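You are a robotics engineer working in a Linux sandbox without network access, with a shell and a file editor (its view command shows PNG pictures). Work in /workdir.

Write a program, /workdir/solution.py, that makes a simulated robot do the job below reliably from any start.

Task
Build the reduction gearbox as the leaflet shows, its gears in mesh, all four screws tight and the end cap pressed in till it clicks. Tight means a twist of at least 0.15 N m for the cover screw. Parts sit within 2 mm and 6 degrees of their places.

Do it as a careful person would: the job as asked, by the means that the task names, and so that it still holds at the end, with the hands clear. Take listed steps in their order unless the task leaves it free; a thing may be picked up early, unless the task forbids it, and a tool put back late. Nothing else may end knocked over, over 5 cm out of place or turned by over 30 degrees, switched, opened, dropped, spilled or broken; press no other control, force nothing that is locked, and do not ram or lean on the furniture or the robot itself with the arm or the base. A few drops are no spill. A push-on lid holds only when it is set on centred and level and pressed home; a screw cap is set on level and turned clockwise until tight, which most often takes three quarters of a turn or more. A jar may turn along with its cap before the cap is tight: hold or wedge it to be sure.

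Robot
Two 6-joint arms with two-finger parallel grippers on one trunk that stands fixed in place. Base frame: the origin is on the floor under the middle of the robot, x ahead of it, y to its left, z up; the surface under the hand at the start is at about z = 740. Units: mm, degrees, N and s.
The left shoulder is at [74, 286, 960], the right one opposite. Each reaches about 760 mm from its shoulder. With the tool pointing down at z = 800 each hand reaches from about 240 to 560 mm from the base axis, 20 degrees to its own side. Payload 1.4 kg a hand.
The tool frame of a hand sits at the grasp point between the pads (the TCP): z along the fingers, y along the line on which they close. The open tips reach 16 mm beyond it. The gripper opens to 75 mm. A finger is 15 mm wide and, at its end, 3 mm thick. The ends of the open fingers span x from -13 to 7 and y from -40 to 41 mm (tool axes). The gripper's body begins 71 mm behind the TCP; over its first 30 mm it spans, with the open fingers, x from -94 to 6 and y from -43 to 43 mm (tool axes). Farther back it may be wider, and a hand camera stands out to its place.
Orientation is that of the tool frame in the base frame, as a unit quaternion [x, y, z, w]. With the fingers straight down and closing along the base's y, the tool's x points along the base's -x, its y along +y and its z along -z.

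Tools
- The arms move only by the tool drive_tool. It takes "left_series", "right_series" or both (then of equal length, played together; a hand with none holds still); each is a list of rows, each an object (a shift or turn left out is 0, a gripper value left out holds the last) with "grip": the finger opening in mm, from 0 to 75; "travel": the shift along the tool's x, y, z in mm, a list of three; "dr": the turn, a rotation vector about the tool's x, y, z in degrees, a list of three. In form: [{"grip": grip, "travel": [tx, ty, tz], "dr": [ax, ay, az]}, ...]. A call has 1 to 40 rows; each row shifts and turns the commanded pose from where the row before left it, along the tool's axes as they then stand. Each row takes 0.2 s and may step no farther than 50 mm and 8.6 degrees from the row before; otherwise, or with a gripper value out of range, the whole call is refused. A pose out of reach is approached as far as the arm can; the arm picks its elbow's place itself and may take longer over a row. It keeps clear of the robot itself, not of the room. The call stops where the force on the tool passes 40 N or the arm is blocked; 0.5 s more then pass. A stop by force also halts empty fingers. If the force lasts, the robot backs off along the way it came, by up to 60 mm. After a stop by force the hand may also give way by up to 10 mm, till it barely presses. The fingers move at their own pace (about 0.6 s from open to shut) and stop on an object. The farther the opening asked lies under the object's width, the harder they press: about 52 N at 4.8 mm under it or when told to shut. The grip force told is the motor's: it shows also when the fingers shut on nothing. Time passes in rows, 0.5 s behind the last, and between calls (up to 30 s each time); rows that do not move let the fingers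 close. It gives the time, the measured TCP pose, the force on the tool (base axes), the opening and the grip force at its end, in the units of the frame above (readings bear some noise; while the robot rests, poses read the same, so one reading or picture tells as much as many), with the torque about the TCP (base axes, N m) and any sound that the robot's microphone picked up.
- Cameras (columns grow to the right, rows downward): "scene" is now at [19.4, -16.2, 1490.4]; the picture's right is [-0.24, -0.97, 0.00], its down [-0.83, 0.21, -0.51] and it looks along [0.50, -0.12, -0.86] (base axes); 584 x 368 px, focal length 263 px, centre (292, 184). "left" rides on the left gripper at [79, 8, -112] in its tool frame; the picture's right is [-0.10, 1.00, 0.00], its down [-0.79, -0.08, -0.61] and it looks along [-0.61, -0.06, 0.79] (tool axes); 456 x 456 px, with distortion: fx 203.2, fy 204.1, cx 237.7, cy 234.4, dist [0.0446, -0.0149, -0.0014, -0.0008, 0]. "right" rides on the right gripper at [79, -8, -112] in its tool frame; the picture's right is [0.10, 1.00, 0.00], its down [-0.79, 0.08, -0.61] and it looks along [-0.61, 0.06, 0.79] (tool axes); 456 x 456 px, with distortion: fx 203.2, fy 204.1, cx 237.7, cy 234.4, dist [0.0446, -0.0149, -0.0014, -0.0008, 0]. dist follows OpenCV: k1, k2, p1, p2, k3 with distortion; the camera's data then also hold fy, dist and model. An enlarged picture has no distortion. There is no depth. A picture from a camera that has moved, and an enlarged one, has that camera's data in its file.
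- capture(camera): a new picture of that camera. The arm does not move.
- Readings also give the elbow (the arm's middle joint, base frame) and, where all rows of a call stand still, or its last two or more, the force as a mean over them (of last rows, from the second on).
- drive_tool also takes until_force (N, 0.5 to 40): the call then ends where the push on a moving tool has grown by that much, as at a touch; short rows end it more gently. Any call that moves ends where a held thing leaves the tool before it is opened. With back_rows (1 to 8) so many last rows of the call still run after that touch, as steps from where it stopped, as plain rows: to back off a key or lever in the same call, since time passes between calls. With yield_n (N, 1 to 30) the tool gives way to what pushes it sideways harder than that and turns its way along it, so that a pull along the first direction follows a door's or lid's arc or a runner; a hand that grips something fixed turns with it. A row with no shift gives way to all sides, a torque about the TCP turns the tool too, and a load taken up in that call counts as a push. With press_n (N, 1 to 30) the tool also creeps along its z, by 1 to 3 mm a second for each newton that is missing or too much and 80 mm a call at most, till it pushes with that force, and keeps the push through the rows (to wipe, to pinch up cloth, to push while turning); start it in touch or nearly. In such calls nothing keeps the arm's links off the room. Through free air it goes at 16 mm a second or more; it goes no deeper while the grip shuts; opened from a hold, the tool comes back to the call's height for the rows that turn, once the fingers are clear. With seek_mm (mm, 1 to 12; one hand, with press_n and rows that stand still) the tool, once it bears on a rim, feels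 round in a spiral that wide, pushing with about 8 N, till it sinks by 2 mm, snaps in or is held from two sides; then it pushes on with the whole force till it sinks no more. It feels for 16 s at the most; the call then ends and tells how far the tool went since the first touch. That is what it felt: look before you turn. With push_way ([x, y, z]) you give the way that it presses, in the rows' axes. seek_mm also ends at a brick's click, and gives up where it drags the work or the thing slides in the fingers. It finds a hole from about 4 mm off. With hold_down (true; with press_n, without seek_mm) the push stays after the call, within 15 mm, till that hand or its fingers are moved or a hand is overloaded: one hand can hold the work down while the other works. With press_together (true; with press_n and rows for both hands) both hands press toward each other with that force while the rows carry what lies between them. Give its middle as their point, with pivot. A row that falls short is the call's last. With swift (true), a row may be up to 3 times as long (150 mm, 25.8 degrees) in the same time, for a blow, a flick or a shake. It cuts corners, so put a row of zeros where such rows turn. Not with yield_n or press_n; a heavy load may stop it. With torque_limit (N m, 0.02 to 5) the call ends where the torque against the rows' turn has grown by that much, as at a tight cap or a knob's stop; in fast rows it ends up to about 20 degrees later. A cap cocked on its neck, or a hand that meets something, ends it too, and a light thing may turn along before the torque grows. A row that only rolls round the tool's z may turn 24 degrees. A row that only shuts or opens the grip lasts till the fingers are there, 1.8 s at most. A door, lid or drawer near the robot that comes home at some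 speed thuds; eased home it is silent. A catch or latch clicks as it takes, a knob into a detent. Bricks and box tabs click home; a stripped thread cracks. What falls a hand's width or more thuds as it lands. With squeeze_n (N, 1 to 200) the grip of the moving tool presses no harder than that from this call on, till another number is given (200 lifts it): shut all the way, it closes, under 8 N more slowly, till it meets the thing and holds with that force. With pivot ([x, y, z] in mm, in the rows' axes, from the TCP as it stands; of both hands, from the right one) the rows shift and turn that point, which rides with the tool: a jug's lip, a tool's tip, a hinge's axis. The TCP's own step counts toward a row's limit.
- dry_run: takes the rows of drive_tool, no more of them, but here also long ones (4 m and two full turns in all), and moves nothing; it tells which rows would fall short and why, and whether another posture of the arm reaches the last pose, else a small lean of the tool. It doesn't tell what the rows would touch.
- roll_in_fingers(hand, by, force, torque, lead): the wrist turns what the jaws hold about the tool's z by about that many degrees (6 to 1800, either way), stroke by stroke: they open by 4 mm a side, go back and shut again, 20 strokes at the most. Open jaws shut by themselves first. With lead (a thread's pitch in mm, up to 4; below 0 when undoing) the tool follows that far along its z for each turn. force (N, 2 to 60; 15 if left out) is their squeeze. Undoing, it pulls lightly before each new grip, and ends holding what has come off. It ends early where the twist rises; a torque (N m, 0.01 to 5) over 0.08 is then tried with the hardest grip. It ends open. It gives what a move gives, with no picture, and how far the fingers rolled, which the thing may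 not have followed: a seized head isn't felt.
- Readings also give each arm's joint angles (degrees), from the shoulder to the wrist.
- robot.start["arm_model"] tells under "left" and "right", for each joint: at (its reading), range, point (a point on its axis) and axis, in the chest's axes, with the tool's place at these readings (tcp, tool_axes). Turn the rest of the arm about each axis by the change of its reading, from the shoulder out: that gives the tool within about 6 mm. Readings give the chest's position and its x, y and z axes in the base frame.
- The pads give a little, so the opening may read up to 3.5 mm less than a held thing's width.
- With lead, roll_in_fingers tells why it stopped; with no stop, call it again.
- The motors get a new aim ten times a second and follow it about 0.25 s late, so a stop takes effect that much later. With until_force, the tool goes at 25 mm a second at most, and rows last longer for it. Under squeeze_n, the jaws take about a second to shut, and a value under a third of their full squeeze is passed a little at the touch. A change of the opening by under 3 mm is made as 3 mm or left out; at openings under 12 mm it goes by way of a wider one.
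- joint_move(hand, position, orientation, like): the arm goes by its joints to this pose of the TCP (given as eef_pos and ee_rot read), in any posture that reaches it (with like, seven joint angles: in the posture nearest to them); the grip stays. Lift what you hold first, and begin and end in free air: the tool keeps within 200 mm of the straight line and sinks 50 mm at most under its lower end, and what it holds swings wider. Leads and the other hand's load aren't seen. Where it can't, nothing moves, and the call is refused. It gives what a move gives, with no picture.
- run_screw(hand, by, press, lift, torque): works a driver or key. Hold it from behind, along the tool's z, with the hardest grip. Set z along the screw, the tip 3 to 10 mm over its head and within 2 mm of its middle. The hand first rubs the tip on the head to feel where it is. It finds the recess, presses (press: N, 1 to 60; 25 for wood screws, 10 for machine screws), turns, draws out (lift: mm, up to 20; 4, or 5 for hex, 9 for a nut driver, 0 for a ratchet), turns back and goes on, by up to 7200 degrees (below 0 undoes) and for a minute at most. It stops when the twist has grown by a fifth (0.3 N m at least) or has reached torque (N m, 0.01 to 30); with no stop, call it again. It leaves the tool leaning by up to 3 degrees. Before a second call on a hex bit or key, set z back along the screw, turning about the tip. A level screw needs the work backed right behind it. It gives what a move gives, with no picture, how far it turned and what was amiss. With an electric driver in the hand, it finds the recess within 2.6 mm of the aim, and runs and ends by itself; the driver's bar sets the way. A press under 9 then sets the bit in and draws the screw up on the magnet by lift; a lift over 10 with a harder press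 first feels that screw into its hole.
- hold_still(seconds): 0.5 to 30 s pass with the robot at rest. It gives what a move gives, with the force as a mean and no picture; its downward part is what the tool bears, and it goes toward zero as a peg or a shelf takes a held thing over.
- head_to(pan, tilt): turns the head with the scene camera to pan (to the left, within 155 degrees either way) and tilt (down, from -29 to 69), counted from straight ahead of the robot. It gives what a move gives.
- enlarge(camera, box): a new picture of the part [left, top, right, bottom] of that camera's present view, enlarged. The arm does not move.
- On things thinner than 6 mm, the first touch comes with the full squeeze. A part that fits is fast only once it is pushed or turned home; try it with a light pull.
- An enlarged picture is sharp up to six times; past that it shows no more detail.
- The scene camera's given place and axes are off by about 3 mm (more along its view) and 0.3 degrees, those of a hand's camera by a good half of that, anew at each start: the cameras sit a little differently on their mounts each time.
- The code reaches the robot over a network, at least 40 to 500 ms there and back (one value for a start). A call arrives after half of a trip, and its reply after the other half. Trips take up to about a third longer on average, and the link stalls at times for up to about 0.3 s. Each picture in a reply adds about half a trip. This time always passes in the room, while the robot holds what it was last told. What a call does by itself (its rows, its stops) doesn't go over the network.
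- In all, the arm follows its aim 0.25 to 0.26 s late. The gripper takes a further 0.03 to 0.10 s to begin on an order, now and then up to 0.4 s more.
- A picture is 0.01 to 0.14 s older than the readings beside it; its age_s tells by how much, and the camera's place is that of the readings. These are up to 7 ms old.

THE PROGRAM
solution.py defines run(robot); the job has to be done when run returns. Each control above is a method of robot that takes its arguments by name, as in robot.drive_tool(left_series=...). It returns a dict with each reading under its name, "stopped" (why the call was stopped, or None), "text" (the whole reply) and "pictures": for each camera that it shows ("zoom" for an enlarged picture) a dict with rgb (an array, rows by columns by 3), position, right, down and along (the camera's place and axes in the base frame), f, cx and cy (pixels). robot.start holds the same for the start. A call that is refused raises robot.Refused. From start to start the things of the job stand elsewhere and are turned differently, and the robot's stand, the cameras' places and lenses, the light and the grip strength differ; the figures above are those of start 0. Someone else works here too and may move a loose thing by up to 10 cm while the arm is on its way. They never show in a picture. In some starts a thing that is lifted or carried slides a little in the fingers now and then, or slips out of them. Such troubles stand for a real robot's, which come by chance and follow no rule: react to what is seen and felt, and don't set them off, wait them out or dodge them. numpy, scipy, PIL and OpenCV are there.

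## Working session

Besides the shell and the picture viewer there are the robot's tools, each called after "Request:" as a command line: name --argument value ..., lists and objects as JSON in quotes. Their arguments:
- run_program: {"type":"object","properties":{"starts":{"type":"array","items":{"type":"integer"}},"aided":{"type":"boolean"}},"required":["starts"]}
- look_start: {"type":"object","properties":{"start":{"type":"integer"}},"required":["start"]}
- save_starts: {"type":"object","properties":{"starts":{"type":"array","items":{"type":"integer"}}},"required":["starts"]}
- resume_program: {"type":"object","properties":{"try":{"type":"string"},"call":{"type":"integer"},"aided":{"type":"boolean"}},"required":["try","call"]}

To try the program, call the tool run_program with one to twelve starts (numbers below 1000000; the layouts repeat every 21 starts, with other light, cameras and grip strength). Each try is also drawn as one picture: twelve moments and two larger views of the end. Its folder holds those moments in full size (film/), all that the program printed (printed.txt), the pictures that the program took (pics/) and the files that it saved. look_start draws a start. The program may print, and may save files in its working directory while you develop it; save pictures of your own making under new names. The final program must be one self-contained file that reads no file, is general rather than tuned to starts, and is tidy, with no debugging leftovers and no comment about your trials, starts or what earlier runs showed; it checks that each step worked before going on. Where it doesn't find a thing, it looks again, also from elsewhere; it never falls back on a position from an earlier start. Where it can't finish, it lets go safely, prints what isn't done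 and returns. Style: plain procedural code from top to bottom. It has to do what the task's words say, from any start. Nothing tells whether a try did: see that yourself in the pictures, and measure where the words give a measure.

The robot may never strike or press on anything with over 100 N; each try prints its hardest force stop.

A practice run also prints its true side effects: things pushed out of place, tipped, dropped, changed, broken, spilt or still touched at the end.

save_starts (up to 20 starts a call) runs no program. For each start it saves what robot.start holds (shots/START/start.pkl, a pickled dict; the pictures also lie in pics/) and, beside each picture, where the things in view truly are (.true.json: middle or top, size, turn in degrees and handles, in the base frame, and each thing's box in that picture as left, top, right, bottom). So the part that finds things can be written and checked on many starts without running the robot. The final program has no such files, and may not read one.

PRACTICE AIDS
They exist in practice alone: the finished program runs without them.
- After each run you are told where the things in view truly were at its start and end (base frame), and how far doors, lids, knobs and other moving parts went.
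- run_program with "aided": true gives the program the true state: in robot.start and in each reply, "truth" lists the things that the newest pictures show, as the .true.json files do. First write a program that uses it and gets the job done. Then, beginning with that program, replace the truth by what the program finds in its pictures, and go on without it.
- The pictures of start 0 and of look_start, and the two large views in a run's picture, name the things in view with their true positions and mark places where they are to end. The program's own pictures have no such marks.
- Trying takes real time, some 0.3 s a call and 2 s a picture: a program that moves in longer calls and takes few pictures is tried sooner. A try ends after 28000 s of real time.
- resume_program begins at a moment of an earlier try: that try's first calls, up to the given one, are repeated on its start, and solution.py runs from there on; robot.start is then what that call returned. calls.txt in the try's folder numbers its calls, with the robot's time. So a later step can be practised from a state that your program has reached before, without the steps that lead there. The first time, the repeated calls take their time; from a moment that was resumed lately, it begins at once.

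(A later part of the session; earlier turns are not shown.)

```bash
cd /workdir; cat src/3_vision.py src/4_survey.py
```

```text
# ---------------------------------------------------------------- fitting outlines to pictures

def pixels(view, points):
    """Where points of the base frame lie in a view."""
    local = apply(inv(view["pose"]), points)
    return local[..., :2] / np.maximum(local[..., 2:], 1) * view["f"] + view["centre"]


def on_level(view, pixel, height):
    """The points at a height that lie behind pixels."""
    flat = (np.asarray(pixel, float) - view["centre"]) / view["f"]
    rays = np.concatenate([flat, np.ones_like(flat[..., :1])], -1) @ view["pose"][:3, :3].T
    eye = view["pose"][:3, 3]
    return eye + rays * (height - eye[2]) / np.minimum(rays[..., 2:], -1e-3)


def sample(image, at):
    flat = at.reshape(len(at), -1, 2).astype("f4")
    values = cv2.remap(image, flat[..., 0], flat[..., 1], cv2.INTER_LINEAR, borderMode=cv2.BORDER_REPLICATE)
    return values.reshape(at.shape[:-1] + image.shape[2:])


def as_view(picture):
    axes = np.column_stack([picture["right"], picture["down"], picture["along"]])
    rgb = cv2.GaussianBlur(np.asarray(picture["rgb"], "f4"), (0, 0), 0.7)
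    return {"rgb": rgb, "f": picture["f"], "centre": np.array([picture["cx"], picture["cy"]]) - 0.5,
            "pose": frame(picture["position"], Rotation.from_matrix(axes).as_matrix()),
            "free": np.ones(rgb.shape[:2], "f4"), "floor": -np.inf}


def hide(view, points):
    """Marks what lies behind the hull of these points as hidden in a view."""
    hull = cv2.convexHull(np.clip(pixels(view, points), -9000, 9000).astype("i4"))
    cv2.fillConvexPoly(view["free"], hull, 0)
    cv2.polylines(view["free"], [hull], True, 0, 7)


def hide_thing(view, kind, pose):
    for block in SHAPES[kind]["blocks"]:
        hide(view, apply(pose, block_points(block, 4)))


def enlarged(camera, whole, middle, share):
    """A picture of a share of a camera's whole view, round a pixel of it."""
    size = np.array(whole["rgb"].shape[1::-1], float)
    half = size / 2 * np.clip(share, 1 / 6, 1)
    middle = np.clip(middle, half, size - half)
    box = np.r_[middle - half, middle + half].tolist()
    return as_view(call("enlarge", camera=camera, box=box)["pictures"]["zoom"])


def zoom(camera, whole, points):
    at = pixels(whole, points)
    return enlarged(camera, whole, (at.min(0) + at.max(0)) / 2, (np.ptp(at, axis=0) / whole["rgb"].shape[1::-1]).max())


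def camera_view(camera, points):
    """What a camera sees round the points, with the camera where it truly is and the hands marked as hidden."""
    lens = state["lens"][camera]
    pose = tool(camera) @ state["mount"][camera] if camera in SIDE else state["head error"] @ lens["pose"]
    view = dict(zoom(camera, dict(lens, pose=pose), points), pose=pose)
    for hand in [camera] if camera in SIDE else SIDE:
        for side in (1, -1):
            finger = finger_points(opening(hand), side)
            for part in (finger[:, 2] >= -11, finger[:, 2] <= -9):
                hide(view, apply(tool(hand), finger[part]))
        for block in [(-44, 0, 51, 60, 5, -75, -56)] if camera == hand else body_blocks(hand):
            hide(view, apply(tool(hand), block_points(block, 20)))
    return view


def surround(model, pose, margin):
    """Points that enclose a thing with a margin."""
    points = apply(pose, model["points"][::3])
    return np.vstack([points + margin * way for way in (X, -X, Y, -Y)])


def visible_edges(view, model, pose):
    """The model's edge points that the camera can see, their pixels, normals there and polarities."""
    eye = apply(inv(pose), view["pose"][:3, 3])
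    points, tangents, polarity = [model["points"]], [model["tangents"]], [model["polarity"]]
    for radius, bottom, top in model.get("rods", ()):
        z = np.arange(bottom + 0.5, top, 1.0)
        for side in (1, -1):
            angle = np.arctan2(eye[1], eye[0]) + side * np.arccos(min(radius / norm(eye[:2]), 1))
            points.append(np.c_[0 * z + radius * np.cos(angle), 0 * z + radius * np.sin(angle), z])
            tangents.append(np.tile(side * Z, (len(z), 1)))
            polarity.append(0 * z)
    points, tangents, polarity = np.vstack(points), np.vstack(tangents), np.concatenate(polarity)
    at = pixels(view, apply(pose, points))
    along = pixels(view, apply(pose, points + 0.1 * tangents)) - at
    normals = along[:, ::-1] * [-1, 1] / (norm(along, axis=1)[:, None] + 1e-12)
    keep = apply(pose, points)[:, 2] > view["floor"]
    if "dark" in model:
        steps = np.r_[0.8, 1.6, 2.6, 4:30:2, 30:90:4]
        rays = (eye - points) / norm(eye - points, axis=1)[:, None]
        steps = np.r_[steps, -steps] if model["dark"] else steps
        keep &= distance(model, points[:, None] + steps[:, None] * rays[:, None]).min(1) > -0.05
        chamfer = keep & (polarity == CHAMFER)
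        keep[chamfer] = distance(model, points[chamfer, None] - steps[:4, None] * rays[chamfer, None]).min(1) > -0.05
        polarity = np.where(chamfer, 0, polarity)
        if model["dark"]:
            aside = 0.6 * np.c_[normals, 0 * polarity] @ (inv(pose) @ view["pose"])[:3, :3].T
            depth = distance(model, (points + aside)[:, None] + steps[:, None] * rays[:, None]).min(1)
            polarity = np.where(depth > 0, -1, 1)
    return points[keep], at[keep], normals[keep], polarity[keep]


def in_sight(view, at):
    inside = ((at > 3) & (at < np.array(view["rgb"].shape[1::-1]) - 4)).all(1)
    return inside & (sample(view["free"], at[:, None])[:, 0] > 0.5)


def nearest_edges(view, at, normals, polarity, reach):
    """Along each normal: the offset of the likeliest edge in the picture, and a weight for it."""
    offsets = np.arange(-reach - 1.5, reach + 1.6, 0.5)
    line = at[:, None] + offsets[:, None] * normals[:, None]
    profile = sum(sample(view["rgb"], line + k * normals[:, None, ::-1] * [-1, 1]) for k in (-1, 0, 1)) / 3
    slope, offsets = profile[:, 2:] - profile[:, :-2], offsets[1:-1]
    strength = norm(slope, axis=2) * (slope.sum(2) * polarity[:, None] <= 0)
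    peaks = (strength[:, 1:-1] >= strength[:, :-2]) & (strength[:, 1:-1] > strength[:, 2:])
    score = peaks * np.sqrt(strength[:, 1:-1]) * np.exp(-(offsets[1:-1] / reach) ** 2)
    rows, best = np.arange(len(at)), score.argmax(1) + 1
    before, peak, after = (strength[rows, best + k] for k in (-1, 0, 1))
    contrast = peak / (profile[rows, best + 1].mean(1) + 30) * (score.max(1) > 0)
    between = 0.25 * (before - after) / np.minimum(before - 2 * peak + after, -1e-6)
    return offsets[best] + np.clip(between, -0.5, 0.5), np.clip((contrast - 0.035) / 0.12, 0, 1)


def fit(view, model, pose, spread, reaches=(8, 5, 3, 2.5, 2.5)):
    """Refines a pose so that the model's edges meet the picture's, within a spread of six numbers
    along and about the model's axes. Gives the pose and the share of edge points that match."""
    start, stiffness = pose, np.diag(1 / np.square(spread))
    for reach in reaches:
        points, at, normals, polarity = visible_edges(view, model, pose)
        seen = in_sight(view, at)
        if seen.sum() < max(12, 0.25 * len(seen)):
            return start, 0.0
        points, at, normals, polarity = points[seen], at[seen], normals[seen], polarity[seen]
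        offsets, trust = nearest_edges(view, at, normals, polarity, reach)
        goals = at + offsets[:, None] * normals
        for _ in range(4):
            relative = inv(view["pose"]) @ pose
            local = apply(relative, points)
            errors = ((goals - pixels(view, apply(pose, points))) * normals).sum(1)
            slope = np.c_[normals, -(normals * local[:, :2]).sum(1) / local[:, 2]] * view["f"] / local[:, 2:]
            slope = slope @ relative[:3, :3]
            slope = np.c_[slope, np.radians(np.cross(points, slope))]
            weighted = slope.T * trust / (1 + (4 * errors / reach) ** 2) ** 2
            pull = weighted @ errors + stiffness @ untwist(inv(pose) @ start)
            pose = pose @ twist(np.linalg.solve(weighted @ slope + stiffness, pull))
    return pose, float(np.mean((abs(errors) < 1.2) & (trust > 0.1)))


def search(view, model, poses, span):
    """Slides each pose across the picture by up to span mm. Gives the best places, best first."""
    if "slopes" not in view:
        small = cv2.GaussianBlur(cv2.pyrDown(np.log(view["rgb"] + 30)), (0, 0), 0.8)
        shown = cv2.erode(cv2.resize(view["free"], small.shape[1::-1]), np.ones((3, 3)))
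        dx, dy = (cv2.Sobel(small, -1, k, 1 - k) / 8 * shown[..., None] for k in (1, 0))
        maps = []
        for angle in np.arange(16) * np.pi / 8:
            across, along = dx * np.cos(angle) + dy * np.sin(angle), dx * np.sin(angle) - dy * np.cos(angle)
            maps.append([np.clip(edge - 0.7 * abs(along).sum(2), 0, 0.2) for edge in (abs(across).sum(2), -across.sum(2))])
        view["slopes"] = np.array(maps)
    found = []
    for pose in poses:
        _, at, normals, polarity = visible_edges(view, model, pose)
        middle = apply(pose, model["points"].mean(0))
        depth = apply(inv(view["pose"]), middle)[2]
        far = int(span * view["f"] / depth / 2) + 1
        bins = np.round(heading(normals * np.where(polarity < 0, -1, 1)[:, None]) / 22.5).astype(int) % 16
        votes, (rows, columns) = np.zeros((2 * far + 1, 2 * far + 1), "f4"), view["slopes"].shape[2:]
        chosen = slice(None, None, len(at) // 200 + 1)
        for (u, v), way, sign in zip(np.round(at[chosen] / 2).astype(int) - far, bins[chosen], polarity[chosen]):
            left, top, right, bottom = max(u, 0), max(v, 0), min(u + 2 * far + 1, columns), min(v + 2 * far + 1, rows)
            if left < right and top < bottom:
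                votes[top - v:bottom - v, left - u:right - u] += view["slopes"][way, int(sign != 0), top:bottom, left:right]
        shift = 2 * (np.array(np.unravel_index(votes.argmax(), votes.shape))[::-1] - far)
        moved = on_level(view, pixels(view, middle) + shift, middle[2]) - middle
        found.append((votes.max() / max(len(bins[chosen]), 1), frame(moved) @ pose))
    return [pose for _, pose in sorted(found, key=lambda item: -item[0])]


def match(view, model, poses, span, spread, tries=3):
    """The best fit of a model near any of these poses, and its quality."""
    return max((fit(view, model, pose, spread) for pose in search(view, model, poses, span)[:tries]),
               key=lambda result: result[1])


# ---------------------------------------------------------------- the map of the bench
# The map is a view from the head straight down, with one pixel to a millimetre of the bench.

MAP_CORNER, MAP_SIZE = np.array([920, 700]), (740, 1400)
TILES = [(385, 370), (385, 0), (385, -390), (670, 390), (670, 0), (670, -410)]
RACK_TOP, RACK_SCREW_FOOT = BENCH + 13, BENCH + 4
RESTING_LEANS = {"bearing": (), "cap": (180,), "screw": (78, 180), "pinion": (63, 90, 105),
                 "output": (21, 90, 113), "cluster": (37, 46, 90, 143)}


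def cell(points):
    """Column and row in the map under points."""
    return (MAP_CORNER - np.asarray(points)[..., :2])[..., ::-1]


def look_up(grid, points):
    at = np.round(cell(points)).astype(int)
    return grid[np.clip(at[..., 1], 0, MAP_SIZE[0] - 1), np.clip(at[..., 0], 0, MAP_SIZE[1] - 1)]


def paint(grid, points, value, lower=False):
    """Raises (or lowers) the map to a value within the hull of the points."""
    hull = cv2.convexHull(np.round(cell(points)).astype("i4"))
    inside = cv2.fillConvexPoly(np.zeros(MAP_SIZE, "u1"), hull, 1) > 0
    grid[inside] = (np.minimum if lower else np.maximum)(grid[inside], value)


def round_kernel(radius):
    return cv2.getStructuringElement(cv2.MORPH_ELLIPSE, (2 * radius + 1, 2 * radius + 1))


def blobs(mask, least, join=0):
    """The pixels of each connected patch of at least so many, largest first."""
    _, labels, stats, _ = cv2.connectedComponentsWithStats(cv2.dilate(mask.astype("u1"), round_kernel(join)))
    patches = [np.argwhere((labels == k) & mask)[:, ::-1] for k in np.flatnonzero(stats[:, 4] >= least) if k]
    return sorted((patch for patch in patches if len(patch) >= least), key=len, reverse=True)


def stitch(tiles):
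    eye = tiles[0]["pose"][:3, 3]
    view = {"f": eye[2] - BENCH, "centre": cell(eye), "pose": frame(eye, np.column_stack([-Y, -X, -Z])),
            "rgb": np.zeros(MAP_SIZE + (3,), "f4"), "floor": -np.inf}
    ground = on_level(view, np.indices(MAP_SIZE).transpose(1, 2, 0)[..., ::-1], BENCH)
    border = np.zeros(MAP_SIZE)
    for tile in tiles:
        at = pixels(tile, ground)
        inner = np.minimum(at, np.array(tile["rgb"].shape[1::-1]) - 1 - at).min(-1)
        view["rgb"][inner > border] = sample(tile["rgb"], at)[inner > border]
        border = np.maximum(border, inner)
    view["free"] = (border > 0).astype("f4")
    return view


def colours(view):
    """Masks of the colours that matter, judged against the mat's own colour."""
    logs = np.log(view["rgb"] + 6)
    usual = np.median(logs[220:560:4, 300:1100:4].reshape(-1, 3), axis=0)
    red, green, blue = np.moveaxis(logs - usual, -1, 0)
    light, warm, cool = (red + green + blue) / 3, red - green, blue - green
    mat, fixture = (abs(warm - 0.02) < 0.12) & (abs(cool) < 0.09) & (light > -1.1), cool > 0.4
    return {"mat": mat, "blue": fixture, "thing": ~mat & ~fixture, "black": ~fixture & (green < -0.85),
            "dark": ~mat & (cool < 0.55) & (green < -0.3),
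            "red": (warm > 0.6) & (cool > -0.33 * warm), "brass": (warm > 0.4) & (cool < -0.33 * warm)}


def resting(kind, middle, leaning, azimuth, level=BENCH):
    """The pose of a thing that rests on a level with its middle over a point."""
    model = SHAPES[kind]
    centred = turn(Z, azimuth) @ turn(Y, leaning) @ frame([0, 0, -max(b[6] for b in model["blocks"]) / 2])
    lowest = min(apply(centred, block_points(block, 1))[:, 2].min() for block in model["blocks"])
    return frame([middle[0], middle[1], level - lowest]) @ centred


def resting_poses(kind, middle, level=BENCH):
    return [resting(kind, middle, leaning, azimuth, level) for leaning in RESTING_LEANS[kind]
            for azimuth in np.arange(0.0, 360, 360 if leaning == 180 else 20)]


def middle_of(kind, pose):
    return apply(pose, [0, 0, max(block[6] for block in SHAPES[kind]["blocks"]) / 2])


def rest_spread(kind, pose, height=1.0):
    """How freely a fit may move a resting thing, along and about its own axes."""
    if kind in ("housing", "cover"):
        return 8, 8, height, 0.3 * height, 0.3 * height, 6
    if lean(pose) < 45 or lean(pose) > 170:
        tip = 4 if kind in ("output", "cluster", "pinion") else 0.5
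        return 6, 6, height, tip, tip, 0.01
    return height + 0.5, 6, 6, 10, 2 if kind == "screw" else 6, 0.01


def match_resting(view, kind, poses, span, height=1.0, tries=3):
    fits = [fit(view, SHAPES[kind], pose, rest_spread(kind, pose, height))
            for pose in search(view, SHAPES[kind], poses, span)[:tries]]
    return max(fits, key=lambda result: result[1])


def silhouette(view, blocks, pose):
    inside = np.zeros(view["free"].shape, "u1")
    for block in blocks:
        at = np.round(pixels(view, apply(pose, block_points(block, 2))))
        cv2.fillConvexPoly(inside, cv2.convexHull(at.astype("i4")), 1)
    return inside > 0


def hide_clutter(view, masks):
    """Hides the leaflet and all else that reaches the map's far border. Gives the mat and the clutter's heights."""
    bare = np.zeros(MAP_SIZE, "u1")
    patch = blobs(cv2.morphologyEx(masks["mat"].astype("u1"), cv2.MORPH_OPEN, round_kernel(3)) > 0, 1)[0]
    bare[tuple(patch.T[::-1])] = 1
    mat = cv2.fillConvexPoly(np.zeros(MAP_SIZE, "u1"), cv2.convexHull(patch.astype("i4")), 1)
    solid = cv2.morphologyEx(((1 - bare) * view["free"]).astype("u1"), cv2.MORPH_OPEN, np.ones((41, 41)))
    labels = cv2.connectedComponents(solid)[1]
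    clutter = cv2.dilate((np.isin(labels, labels[:40]) * solid).astype("u1") * mat, round_kernel(6))
    view["free"] *= (1 - clutter) * mat
    return (mat > 0) & (clutter == 0), BENCH + np.minimum(4 * cv2.distanceTransform(clutter, cv2.DIST_L2, 3), 300)


def add_fixtures(view, masks, heights):
    """Enters the key, its stand and the racks in the heights, and hides their fittings. Gives the racks' tops."""
    for patch in blobs(masks["red"] & (view["free"] > 0), 700):
        bar = on_level(view, patch, BENCH + 100)
        paint(heights, bar, BENCH + 114)
        hide(view, bar)
    racks = np.zeros(MAP_SIZE, "u1")
    for patch in blobs(masks["blue"] & (view["free"] > 0), 900, join=6):
        top = RACK_TOP if np.ptp(patch[:, 0]) > 110 else BENCH + 40
        low, high = np.zeros(MAP_SIZE, "u1"), np.zeros(MAP_SIZE, "u1")
        paint(low, on_level(view, patch, BENCH), 1)
        paint(high, on_level(view, patch, top - 3), 1)
        heights[(low & high) > 0] = np.maximum(heights[(low & high) > 0], top)
        if top == RACK_TOP:
            racks |= low
        else:
            hide(view, on_level(view, patch, BENCH))
    return racks > 0


def find_slab(view, model):
    """Where the gearbox or the loose cover stands on the bench, or None."""
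    poses = [standing(560, -60, yaw) for yaw in np.arange(0, 180, 4.0)]
    pose, quality = match(view, model, poses, 480, (8, 8, 3, 1, 1, 6))
    return standing(*pose[:2, 3], heading(pose[:3, 0])) if quality > 0.35 else None


def find_bearings(view, masks):
    radius = np.hypot(*np.indices((35, 35)) - 17)
    seal = ((radius > 8.5) & (radius < 12.3)).astype("f4")
    pattern = (seal - 1.5 * (radius < 6.5) - 0.5 * (radius > 14.5)) / seal.sum()
    votes = cv2.filter2D(masks["red"] * view["free"], -1, pattern.astype("f4"))
    found = []
    while votes.max() > 0.2:
        row, column = np.unravel_index(votes.argmax(), votes.shape)
        found.append(standing(*on_level(view, [column, row], BENCH + 8)[:2]))
        cv2.circle(votes, (int(column), int(row)), 22, 0, -1)
    return found


def find_round(view, masks, kind, patch, racks):
    """The best pose of a round part at a patch of the map, upright or as it may lie, and a score for it."""
    mine = np.zeros(MAP_SIZE, bool)
    mine[tuple(patch.T[::-1])] = True
    middle = on_level(view, patch.mean(0), BENCH + {"cap": 9, "screw": 7}.get(kind, 24))
    span = 8 if kind in ("cap", "screw") else 22

    def scored(pose, quality):
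        blocks = SHAPES[kind]["blocks"]
        core = silhouette(view, [max(blocks, key=lambda block: block[2])], pose)
        filled = 1 - (core & masks["mat"]).sum() / max(core.sum(), 1)
        if kind == "screw":
            filled *= min(1, (core & masks["black"]).sum() / max(core.sum(), 1) / (0.2 if lean(pose) < 45 else 0.6))
        return pose, quality * filled * ((silhouette(view, blocks, pose) & mine).sum() / len(patch)) ** 0.5

    fits = [(None, 0.0)]
    if kind != "screw":
        fits.append(scored(*match_resting(view, kind, [standing(*middle[:2])], span)))
    elif racks[mine].mean() > 0.6:
        foot = frame([*on_level(view, patch.mean(0), RACK_SCREW_FOOT + 19)[:2], RACK_SCREW_FOOT])
        return scored(*match_resting(dict(view, floor=RACK_TOP), kind, [foot], span))
    if fits[-1][1] < 0.62:
        for pose in search(view, SHAPES[kind], resting_poses(kind, middle), span)[:6]:
            pose, score = scored(*fit(view, SHAPES[kind], pose, rest_spread(kind, pose)))
            fits.append((pose, score - 0.1 * (kind != "screw" or lean(pose) > 170)))
    return max(fits, key=lambda result: result[1])


def find_loose(view, masks, wanted, racks):
    """The round parts that the map shows; wanted tells how many of each kind there should be."""
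    found = []

    def add(kind, pose):
        found.append({"kind": kind, "pose": pose})
        hide_thing(view, kind, pose)

    for pose in find_bearings(view, masks)[:wanted["bearing"]]:
        add("bearing", pose)
    for kind, colour, least, most in (("cluster", "brass", 500, 9000), ("output", "thing", 1600, 9000),
                                      ("cap", "dark", 500, 1900), ("pinion", "thing", 300, 3000),
                                      ("screw", "dark", 60, 700)):
        mask = cv2.morphologyEx((masks[colour] * view["free"]).astype("u1"), cv2.MORPH_OPEN, round_kernel(3)) > 0
        patches = [patch for patch in blobs(mask, least, join=3 * (colour == "thing")) 
                   if len(patch) < most and max(norm(patch.mean(0) - cell(arm_base(hand))) < 790 for hand in SIDE)]
        fits = [find_round(view, masks, kind, patch, racks) for patch in patches[:10 * bool(wanted[kind])]]
        for pose, score in sorted(fits, key=lambda result: -result[1])[:wanted[kind]]:
            if score > 0.35:
                add(kind, pose)
    return found
```

```bash
cd /workdir; cat src/5_motion.py
```

```text
# ---------------------------------------------------------------- keeping clear

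MARGINS = {1: np.inf, 3: 3.0, 6: 1.0, 12: 0.3}   # what it costs a grasp to come so near to something


def built():
    """The kinds and poses of the parts that are in the gearbox so far."""
    return [(kind, state["housing"]["pose"] @ seat) for kind, seat in state["built"]]


def obstacles(*spared):
    """Maps of the heights of everything but some things, widened by each margin."""
    heights = state["fixtures"].copy()
    things = [(thing["kind"], thing["pose"]) for thing in state["things"] if id(thing) not in map(id, spared)] + built()
    for kind, pose in sorted(things, key=lambda item: not SHAPES[item[0]]["hollows"]):
        for block in SHAPES[kind]["blocks"]:
            points = apply(pose, block_points(block, 3))
            paint(heights, points, points[:, 2].max())
        for hollow in SHAPES[kind]["hollows"]:
            paint(heights, apply(pose, block_points(hollow, 3)), pose[2, 3] + max(hollow[5], 0), lower=True)
    return {margin: cv2.dilate(heights, round_kernel(margin)) for margin in MARGINS}


def clearance(heights, poses, points):
    """For each pose, by how much the points of its frame stay above a map."""
    places = apply(poses, points)
    return (places[..., 2] - look_up(heights, places)).min(-1)


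def crowding(maps, poses, points):
    """For each pose, the cost of how near the points of its frame come to other things."""
    cost = np.zeros(poses.shape[:-2])
    near = cost == 0
    for margin, price in sorted(MARGINS.items(), reverse=True):
        near[near] = clearance(maps[margin], poses[near], points) < 0
        cost[near] += price
    return cost


def hand_points(hand):
    """Points on the hand and on what it holds, in the tool frame."""
    points = [both_fingers(opening(hand)), body_points(hand)]
    if state["held"][hand]:
        thing, grasp = state["held"][hand]
        points += [apply(inv(grasp), block_points(block, 8)) for block in SHAPES[thing["kind"]]["blocks"]]
    return np.vstack(points)


def route(hand, goal):
    """Tool poses up, across at the lowest level that clears everything, and down to the goal."""
    start, points = tool(hand), hand_points(hand)
    heights = obstacles(state["held"][hand] and state["held"][hand][0])[12]
    for level in np.arange(BENCH + 40, BENCH + 300, 15):
        ends = np.array([raised(pose, max(0, level - pose[2, 3])) for pose in (start, goal)])
        joints = np.clip(inverse(hand, ends)[0], LIMITS[:, 0] + [0, 0, 18, 0, 0, 0] + 1, LIMITS[:, 1] - 1)
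        if clearance(heights, forward(hand, np.linspace(*joints, 50)), points).min() > 14:
            break
    path = forward(hand, np.linspace(*joints, 50))
    steps = inv(path[:-1]) @ path[1:]
    pace = max(max(norm(six[:3]) / 44, norm(six[3:]) / 7.8) for six in map(untwist, steps))
    return list(forward(hand, np.linspace(*joints, int(49 * pace) + 2))) + [goal]


def travel(hand, goal, grip=None):
    """Takes a hand to a pose in free air, with the other arm out of its way."""
    for other in SIDE:
        if other != hand:
            park(other)
    state["parked"].discard(hand)
    move(hand, route(hand, goal), grip=grip, step=45)


def park(hand):
    if hand not in state["parked"]:
        rest = frame([90, 570 * SIDE[hand], 1000]) @ pointing(83 * SIDE[hand], 0)
        drive(hand, route(hand, rest), step=45)
        state["parked"].add(hand)


def viewpoints(hand, target, ranges=(90, 140)):
    """Free tool poses from which the hand camera looks steeply at a point, past the fingers."""
    azimuth = heading(target - arm_base(hand))
    poses = np.array([frame(target) @ pointing(azimuth + aside, tilt) @ frame([-ahead, 0, -far]) for far in ranges
                      for tilt, ahead in ((0, -20), (15, -10), (-20, -20), (30, 10), (45, 35))
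                      for aside in (0, 25, -25, 50, -50, 80, -80)])
    return poses[(room(hand, poses) > 10) & (clearance(obstacles()[12], poses, hand_points(hand)) > 25)]


# ---------------------------------------------------------------- calibration

def calibrate_camera(hand):
    """Finds where the hand camera sits on the gripper, from the outline of the open fingers."""
    points, tangents = [], []
    for side in (1, -1):
        corners = (FINGER_EDGE + Y * opening(hand) / 2) * [1, side, 1]
        for a, b in zip(corners, corners[1:]):
            shares = np.linspace(0.12, 0.88, 24) if norm(b - a) > 5 else np.linspace(0.3, 0.7, 4)
            points.append(a + np.outer(shares, b - a))
            tangents.append(np.tile(side * (b - a) / norm(b - a), (len(shares), 1)))
    model = {"points": np.vstack(points), "tangents": np.vstack(tangents), "polarity": -np.ones(len(np.vstack(points)))}
    lens = dict(state["lens"][hand], pose=state["mount"][hand])
    view = dict(zoom(hand, lens, model["points"] * [1, 1.15, 1]), pose=lens["pose"])
    pose, quality = fit(view, model, np.eye(4), (2, 2, 2, 0.12, 0.12, 0.12), reaches=(14, 12, 8, 5, 3, 2.5))
    if quality > 0.5:
        state["mount"][hand] = inv(pose) @ lens["pose"]
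    return quality > 0.5


def solve_offsets(sightings):
    """Finds the offsets of the joint readings and the housing's pose that agree best with the
    sightings. Gives how far each sighting is off then, in units of the usual scatter."""
    guess, before = state["housing"]["pose"], np.ravel([state["offsets"][hand] for hand in SIDE])

    def unpack(numbers):
        return dict(zip(SIDE, numbers[3:].reshape(2, 6))), guess @ twist(np.r_[numbers[:2], 0, 0, 0, numbers[2]])

    def errors(numbers):
        offsets, housing = unpack(numbers)
        misses = [untwist(inv(housing) @ shifted_joints(hand, read, offsets[hand]) @ seen)
                  for hand, read, seen in sightings]
        return np.r_[(np.array(misses) / [1, 1, 1.3, 0.35, 0.35, 0.25]).ravel(), numbers[:3] / [5, 5, 1], numbers[3:] / 1.7]

    solution = least_squares(errors, np.r_[0, 0, 0, before], loss="soft_l1")
    state["offsets"], pose = unpack(solution.x)
    return pose, abs(solution.fun[:-15]).reshape(-1, 6).max(1)


def calibrate_arms(hands, looks):
    """Looks at the housing from several postures. Gives its pose, if the sightings agree."""
    sightings, pose = [], state["housing"]["pose"]
    for hand in hands:
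        poses = viewpoints(hand, apply(pose, Z * FLANGE))
        if not len(poses):
            return None
        joints, order = inverse(hand, poses)[0], [0]
        while len(order) < looks:
            order.append(norm((joints[:, None] - joints[order]) / [1, 1, 1, 1, 1, 2], axis=2).min(1).argmax())
        for count, index in enumerate(sorted(order, key=lambda k: joints[k, 5])):
            travel(hand, poses[index], grip=75)
            if hand not in state["calibrated"] and calibrate_camera(hand):
                state["calibrated"].add(hand)
            view = camera_view(hand, surround(SHAPES["housing"], pose, 25 if count else 55))
            guesses = [pose @ frame(Z * rise) @ turn(Z, yaw) for rise in (0, -12, 12) for yaw in (0, -4, 4)]
            seen, _ = match(view, SHAPES["housing"], guesses, 25 if count else 55, (15, 15, 15, 4, 4, 4))
            seen, quality = fit(view, SHAPES["housing"], seen, (15, 15, 15, 4, 4, 4))
            if quality > 0.55:
                sightings.append((hand, read_pose(hand), inv(tool(hand)) @ seen))
                pose, misses = solve_offsets(sightings)
        if not sightings or sum(misses[[seen[0] == hand for seen in sightings]] < 4) < looks - 1:
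            return None
    return pose


# ---------------------------------------------------------------- surveying

def head_tiles():
    for hand in SIDE:
        park(hand)
    whole = state["lens"]["scene"]
    return [enlarged("scene", whole, pixels(whole, [x, y, BENCH]), whole["f"] / 950) for x, y in TILES]


def wanted():
    """How many parts of each kind are still loose on the bench."""
    gone = [kind for kind, _ in state["built"]] + [held[0]["kind"] for held in state["held"].values() if held]
    return {kind: count - gone.count(kind) for kind, count in COUNTS.items()}


def survey(tiles):
    """Maps the bench anew from the head camera's pictures."""
    view = stitch([dict(tile, pose=state["head error"] @ tile["pose"]) for tile in tiles])
    masks, housing = colours(view), state["housing"]
    pose = find_slab(view, gearbox_shape())
    if pose is not None:
        housing["pose"] = pose if pose[:3, 0] @ housing["pose"][:3, 0] > 0 else pose @ turn(Z, 180)
    things = [housing] + [held[0] for held in state["held"].values() if held]
    for kind, pose in [("housing", housing["pose"])] + built():
        hide_thing(view, kind, pose)
    pose = find_slab(view, SHAPES["cover"]) if wanted()["cover"] else None
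    if pose is not None:
        things.append({"kind": "cover", "pose": pose})
        hide_thing(view, "cover", pose)
    state["mat"], state["fixtures"] = hide_clutter(view, masks)
    racks = add_fixtures(view, masks, state["fixtures"])
    state["things"] = things + find_loose(view, masks, wanted(), racks)


def get_bearings(choose_hands, looks):
    """Maps the bench, calibrates some arms on the housing, and fits the head camera to them."""
    housing = state["housing"]
    for _ in range(3):
        tiles = head_tiles()
        survey(tiles)
        view = camera_view("scene", surround(SHAPES["housing"], housing["pose"], 25))
        seen, _ = match(view, SHAPES["housing"], [housing["pose"]], 15, (20, 20, 20, 3, 3, 3))
        pose = calibrate_arms(choose_hands(), looks)
        if pose is not None:
            state["head error"] = pose @ inv(seen) @ state["head error"]
            survey(tiles)
            return True
    return False


def wake(robot):
    state.update(robot=robot, read=dict(robot.start), things=[], built=[], parked=set(), calibrated=set(),
                 housing={"kind": "housing", "pose": standing(500, 0, 90)}, held=dict.fromkeys(SIDE),
                 offsets=dict.fromkeys(SIDE, np.zeros(6)), fixtures=np.full(MAP_SIZE, BENCH + 120, "f4"))
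    state["head error"] = np.eye(4)
    state["lens"] = {hand: as_view(robot.start["pictures"][hand]) for hand in SIDE}
    state["mount"] = {hand: inv(read_pose(hand)) @ state["lens"][hand]["pose"] for hand in SIDE}
    call("head_to", pan=0, tilt=58)
    state["lens"]["scene"] = as_view(call("capture", camera="scene")["pictures"]["scene"])
```

```bash
cd /workdir; cat src/6_grasps.py
```

```text
# ---------------------------------------------------------------- choosing grasps

def hold(width, low, tilt, cost=0.0, at=np.eye(4), depth=2.0):
    """A way to hold a thing: in the frame at, the fingers lean by tilt and reach down to the height low."""
    axes, pad = pointing(0, tilt), np.array([3 * np.clip(tilt / 20, -1, 1), 0, 16 - depth])
    below = min(apply(axes, [[6, 0, 16], [-6, 0, 16]] - pad)[:, 2])
    return {"pose": at @ frame(Z * (low - below)) @ axes @ frame(-pad), "width": width, "cost": cost}


def lying_holds(width, height, leaning, low, depth):
    """Ways to hold a thing that leans, round a point of its axis."""
    return [hold(width, low, tilt, 0, frame(Z * height) @ turn(Y, -leaning) @ turn(Z, way), depth)
            for tilt in (-33, -27, -15, 0, 15, 28, 36, 43) for way in (0, 180)]


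def wall_holds(width, low, depth, places):
    """Ways to pinch a wall of the housing or the cover; a place is (x, y, the wall's heading, cost)."""
    return [hold(width, low, tilt, cost, turn(Z, half) @ frame([x, y, 0]) @ turn(Z, angle + way), depth)
            for x, y, angle, cost in places for half in (0, 180) for way in (0, 180) for tilt in TILTS[:-1]]


TILTS = (0, 10, 20, 28, 35, 42, -12)
HOLDS = {
    "cover": [hold(42, 9, tilt, depth=4) for tilt in TILTS],
    "bearing": [hold(28, 2.5, tilt) for tilt in TILTS],
    "cap": [hold(34, 4.5, tilt) for tilt in TILTS],
    "cluster": [hold(17.1, 38.5, tilt, depth=3) for tilt in TILTS],
    "output": [hold(11.6, 56, tilt, depth=9) for tilt in TILTS] + lying_holds(11.6, 58, 90, -9, 6),
    "pinion": [hold(11.6, 56, tilt, depth=9) for tilt in TILTS] + lying_holds(11.6, 58, 90, -9, 6),
    "screw": [hold(13, 16.5, tilt) for tilt in TILTS] + lying_holds(13, 20, 78, -4.7, 3),
}
SLIDING_HOLDS = {
    "housing": wall_holds(11, 22, 12, [(0, 42.5, 0, 0), (35, 42.5, 0, 1), (-35, 42.5, 0, 1), (88, 0, 90, 1.5)]),
    "cover": wall_holds(42, 9, 4, [(0, 0, 0, 0), (35, 0, 0, 0.3)])
    + wall_holds(8.5, 9, 4, [(45 + 17.5 * np.sin(angle), 17.5 * np.cos(angle), -np.degrees(angle), 1)
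                             for angle in np.radians(np.arange(0, 181, 20))]),
}
REGRASP = 2.0   # what it costs to set a thing down and take it up again


def effort(hand, poses, width, gap, maps):
    """What it costs to have the hand at tool poses with each finger a gap away from the thing."""
    tilt = 180 - lean(poses)
    cost = np.where((tilt < 72) & (abs(poses[..., 2, 1]) < 0.38), (tilt / 45) ** 2, np.inf)
    near = poses[np.isfinite(cost)]
    reach = np.minimum(room(hand, near), room(hand, raised(near, 50)) + 4)
    cost[np.isfinite(cost)] += np.where(reach > 6, np.clip(1 - reach / 40, 0, 1) + (inverse(hand, near)[0][:, 5] / 130) ** 2, np.inf)
    near = poses[np.isfinite(cost)]
    fingers = np.vstack([both_fingers(width + 2 * gap), both_fingers(width + 4)])
    hitting = clearance(maps[12], near, body_points(hand)) < 4
    cost[np.isfinite(cost)] += np.where(hitting, np.inf, crowding(maps, near, fingers))
    return cost


def grasp_costs(kind, poses, gap, maps):
    """For each pose of a thing, and each hand's ways to hold it: the least cost, and the grasp for that."""
    spins = turn(Z, np.arange(0, 360, 180 if SHAPES[kind]["hollows"] else 15))
    costs, grasps = [], []
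    for hand in SIDE:
        for way in HOLDS[kind]:
            choice = spins @ way["pose"]
            cost = effort(hand, np.array(poses)[:, None] @ choice, way["width"], gap, maps)
            costs.append(cost.min(1) + way["cost"] / 2)
            grasps.append(choice[cost.argmin(1)])
    return np.transpose(costs), np.swapaxes(grasps, 0, 1)


def stage_poses(thing, maps):
    """Poses on free spots of the mat in which a thing can be set down."""
    kind, leaning = thing["kind"], lean(thing["pose"])
    free = state["mat"] & (maps[1] <= BENCH)
    space = np.minimum(cv2.distanceTransform(free.astype("u1"), cv2.DIST_L2, 5), 75)
    places = MAP_CORNER - np.indices(MAP_SIZE).transpose(1, 2, 0)
    far = np.min([norm(places - arm_base(hand)[:2], axis=2) for hand in SIDE], 0)
    merit = np.where((space > 32) & (far > 270) & (far < 560), space - abs(far - 380) / 5, -np.inf)
    if kind == "cover":
        turns = [(0, azimuth) for azimuth in np.arange(0.0, 180, 15)]
    else:
        turns = [(leaning, azimuth) for azimuth in np.arange(0.0, 360, 30) if leaning > 45] + [(0, 0)] * (kind != "screw")
    poses = []
    while np.isfinite(merit.max()) and len(poses) < 12 * len(turns):
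        spot = places[np.unravel_index(merit.argmax(), MAP_SIZE)]
        merit[norm(places - spot, axis=2) < 70] = -np.inf
        for pose in (resting(kind, spot, *angles) for angles in turns):
            points = apply(pose, SHAPES[kind]["points"])
            if look_up(state["mat"], points).all() and look_up(maps[12], points).max() <= BENCH:
                poses.append(pose)
    return poses


def plan_carry(thing, targets, maps):
    """The first carry on the cheapest way to bring a thing to one of some targets, with up to two stops on the bench."""
    kind = thing["kind"]
    (wide,), (wide_grasps,) = grasp_costs(kind, [thing["pose"]], 6, maps)
    (tight,), (tight_grasps,) = grasp_costs(kind, [thing["pose"]], 3, maps)
    taking = np.minimum(wide, tight + 1.5)
    goals, onward = targets, [0.0] * len(targets)
    putting, releases = grasp_costs(kind, goals, 2.5, maps)
    stages = stage_poses(thing, maps) if (taking + putting).min() > taking.min() + putting.min() + REGRASP else []
    if stages:
        costs, grasps = grasp_costs(kind, stages, 6, maps)
        last = REGRASP + (costs + putting.min(0)).min(1)
        onward += list(np.minimum(last, REGRASP + ((costs[:, None] + costs).min(2) + last).min(1)))
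        goals, putting, releases = goals + stages, np.vstack([putting, costs]), np.vstack([releases, grasps])
    total = taking + putting + np.array(onward)[:, None]
    goal, k = np.unravel_index(total.argmin(), total.shape)
    grasp, gap = (wide_grasps[k], 6) if wide[k] <= taking[k] else (tight_grasps[k], 3)
    return {"cost": total.min(), "thing": thing, "hand": list(SIDE)[k // len(HOLDS[kind])], "grasp": grasp, "gap": gap,
            "width": HOLDS[kind][k % len(HOLDS[kind])]["width"], "final": goal < len(targets),
            "target": goals[goal] @ releases[goal, k] @ inv(grasp)}


def plan_slide(thing, unfitness):
    """The cheapest straight slide of the housing or the cover to a place that is fit for the work."""
    kind, model = thing["kind"], SHAPES[thing["kind"]]
    loose = [other for other in state["things"] if not SHAPES[other["kind"]]["hollows"]]
    maps, rim = obstacles(thing, *loose), outline(*model["blocks"][0][:5], 1, 8)[0]
    steps = np.mgrid[-280:41:20, -240:241:20, -75:76:15].reshape(3, -1).T[:, None] * np.linspace(0, 1, 11)[:, None]
    paths = frame(steps * [1, 1, 0]) @ thing["pose"] @ turn(Z, steps[..., 2])
    cost = 2 * norm(steps[:, -1] / [100, 100, 60], axis=1) + crowding(maps, paths[:, 1:], rim).max(1)
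    cost[~look_up(state["mat"], apply(paths[:, -1], rim * 1.1)).all(1)] = np.inf
    cost[np.isfinite(cost)] += unfitness(paths[np.isfinite(cost), -1], maps)
    spots = np.array([middle_of(other["kind"], other["pose"]) for other in loose]).reshape(-1, 3)
    sizes = np.array([max(block[2] for block in SHAPES[other["kind"]]["blocks"]) for other in loose])
    in_way = (block_distance(apply(inv(paths), spots), model["blocks"][0][:5] + (-99, 99)) < sizes + 14).any(1)
    cost += REGRASP * in_way.sum(1)
    best = np.argsort(cost)[:150]
    plans = [{"cost": np.inf}]
    for hand in SIDE:
        ways = SLIDING_HOLDS[kind]
        starting = effort(hand, thing["pose"] @ np.array([way["pose"] for way in ways]), ways[0]["width"], 6, maps)
        for way in (ways[k] for k in np.argsort(starting + [way["cost"] for way in ways])[:25] if np.isfinite(starting[k])):
            total = cost[best] + way["cost"] + 2 * effort(hand, paths[best, ::2] @ way["pose"], way["width"], 6, maps).max(1)
            k = best[total.argmin()]
            plans.append({"cost": total.min(), "thing": thing, "hand": hand, "grasp": way["pose"], "gap": 6,
                          "width": way["width"], "path": paths[k], "in way": [loose[n] for n in np.flatnonzero(in_way[k])]})
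    return min(plans, key=lambda plan: plan["cost"])


# ---------------------------------------------------------------- looking with the hand camera

def holding(hand):
    """The kind of the thing in a hand, and its pose."""
    thing, grasp = state["held"][hand]
    return thing["kind"], tool(hand) @ inv(grasp)


def look(camera, model, poses, span, spread, before=(), least=0.45):
    """Where a camera finds a thing that is expected at one of some poses behind others, or None."""
    view = camera_view(camera, surround(model, poses[0], span + 4))
    for other in before:
        hide_thing(view, *other)
    pose, quality = match(view, model, poses, span, spread)
    return pose if quality > least else None


def look_in_hand(hand):
    """Measures how the thing sits in the fingers; it may have slid or swung between the pads."""
    require(opening(hand) > 6, "the part has slipped out of the fingers")
    thing, grasp = state["held"][hand]
    model, pad = SHAPES[thing["kind"]], frame(12 * Z)
    for slides, swings in (((0,), (0,)), ((0, -4, 4), (0, -5, 5, -10, 10, -17, 17))):
        guesses = [tool(hand) @ pad @ twist([x, 0, z, 0, swing, 0]) @ inv(grasp @ pad)
                   for x in slides for z in slides for swing in swings]
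        seen = look(hand, model, guesses, 5, (2, 2, 2, 3, 3, 1.5 if model["hollows"] else 0.01), least=0.55)
        if seen is not None:
            state["held"][hand] = thing, inv(seen) @ tool(hand)
            return
    raise Trouble("the part doesn't sit in the fingers as it should")


def look_at_gearbox(hand, span):
    """The housing's pose as a hand camera sees it now."""
    before = [holding(hand)] if state["held"][hand] else []
    seen = look(hand, gearbox_shape(), [state["housing"]["pose"]], span, (6, 6, 5, 0.7, 0.7, 2), before)
    require(seen is not None, "the gearbox isn't seen where it was")
    state["housing"]["pose"] = standing(*apply(seen, Z * FLANGE)[:2], heading(seen[:3, 0]))
    return seen


# ---------------------------------------------------------------- picking and putting

def top_of(kind, pose):
    return max(apply(pose, block_points(block, 3))[:, 2].max() for block in SHAPES[kind]["blocks"])


def pick(plan):
    """Finds a thing with the hand camera and grasps it."""
    hand, thing, grasp = plan["hand"], plan["thing"], plan["grasp"]
    kind, pose = thing["kind"], thing["pose"]
    above = top_of(kind, pose) - apply(pose @ grasp, both_fingers(0))[:, 2].min()
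    travel(hand, raised(pose @ grasp, above + 35), grip=plan["width"] + 2 * plan["gap"])
    for span in (24, 6, 4, 4):
        middle = frame(middle_of(kind, pose))
        turns = (0, -15, 15, -30, 30) if span == 24 and lean(pose) > 12 else (0,)
        guesses = [middle @ turn(Z, angle) @ inv(middle) @ pose for angle in turns]
        pose = look(hand, SHAPES[kind], guesses, span, rest_spread(kind, pose, height=4))
        require(pose is not None, f"the {kind} isn't where it was")
        goal = raised(pose @ grasp, above + 6)
        if span < 24 and norm((goal - tool(hand))[:2, 3]) < 1.2:
            break
        move(hand, [goal])
    move(hand, [pose @ grasp], step=10)
    set_grip(hand, 0)
    state["held"][hand] = thing, inv(pose) @ tool(hand)
    require(abs(opening(hand) - plan["width"] + 1) < 3, f"the fingers have missed the {kind}")


def let_go(hand, gap, rise):
    """Opens the fingers by a gap on each side and lifts the hand away."""
    state["held"][hand][0]["pose"], state["held"][hand] = holding(hand)[1], None
    set_grip(hand, opening(hand) + 1.2 + 2 * gap)
    move(hand, [raised(tool(hand), rise)], step=15)


def set_down(hand, target):
    """Sets the held thing down on the bench."""
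    travel(hand, raised(target @ state["held"][hand][1], 12))
    look_in_hand(hand)
    thing, grasp = state["held"][hand]
    move(hand, [raised(target @ grasp, 5)], step=8)
    move(hand, [raised(target @ grasp, -1)], step=3)
    let_go(hand, 5, top_of(thing["kind"], target) - BENCH + 10)
    thing["pose"] = target


def align(hand, seat, height, tolerance=0.7, looks=5):
    """Brings the held thing to a height over its seat in the gearbox. Gives the seat's pose as seen."""
    for count in range(looks):
        seen = look_at_gearbox(hand, 6) @ seat
        miss = (raised(seen, height) - holding(hand)[1])[:3, 3]
        if count == looks - 1 or norm(miss[:2]) < tolerance and abs(miss[2]) < 3:
            return seen
        move(hand, [raised(seen, height) @ state["held"][hand][1]], step=12)


def sink(hand, seen, heights):
    """Lowers the held thing toward its seat through some heights. Tells whether nothing stopped it."""
    for height in heights:
        move(hand, [raised(seen, height) @ state["held"][hand][1]], step=3)
        if norm((holding(hand)[1] - raised(seen, height))[:3, 3] * [0.6, 0.6, 1]) > 2.5:
            return False
    return True


def slide(plan):
    """Pinches the housing or the cover and drags it along a path, with a level force that grows as needed."""
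    hand, thing = plan["hand"], plan["thing"]
    pick(plan)
    command = aim = tool(hand)
    goal = plan["path"][-1] @ inv(thing["pose"]) @ command
    load, level = np.zeros(6), [0, 1, 5]
    for _ in range(40):
        here = tool(hand)
        left, lag = (np.r_[(pose - here)[:2, 3], untwist(pose @ inv(here))[5]] for pose in (goal, aim))
        if norm(left / [6, 6, 3]) < 1 or norm(load[:2]) > 32 or abs(load[5]) > 2.6:
            break
        give = jacobian(hand, here)[:, level]
        load[level] += np.linalg.solve(give.T / np.degrees(STIFFNESS) @ give, lag * [0.001, 0.001, np.radians(1)])
        left *= max(0, 1 - 1 / norm(left / [18, 18, 7]))
        aim = frame([-left[0], -left[1], 0]) @ frame(goal[:3, 3], (turn(Z, -left[2]) @ goal)[:3, :3])
        command, start = straining(hand, aim, load), command
        if drive(hand, [command], step=12, rest=1, start=start)["stopped"]:
            command = tool(hand)
            break
    drive(hand, [tool(hand)], step=12, rest=2, start=command)
    let_go(hand, 6, 45)
    thing["pose"] = standing(*thing["pose"][:2, 3], heading(thing["pose"][:3, 0]))
```

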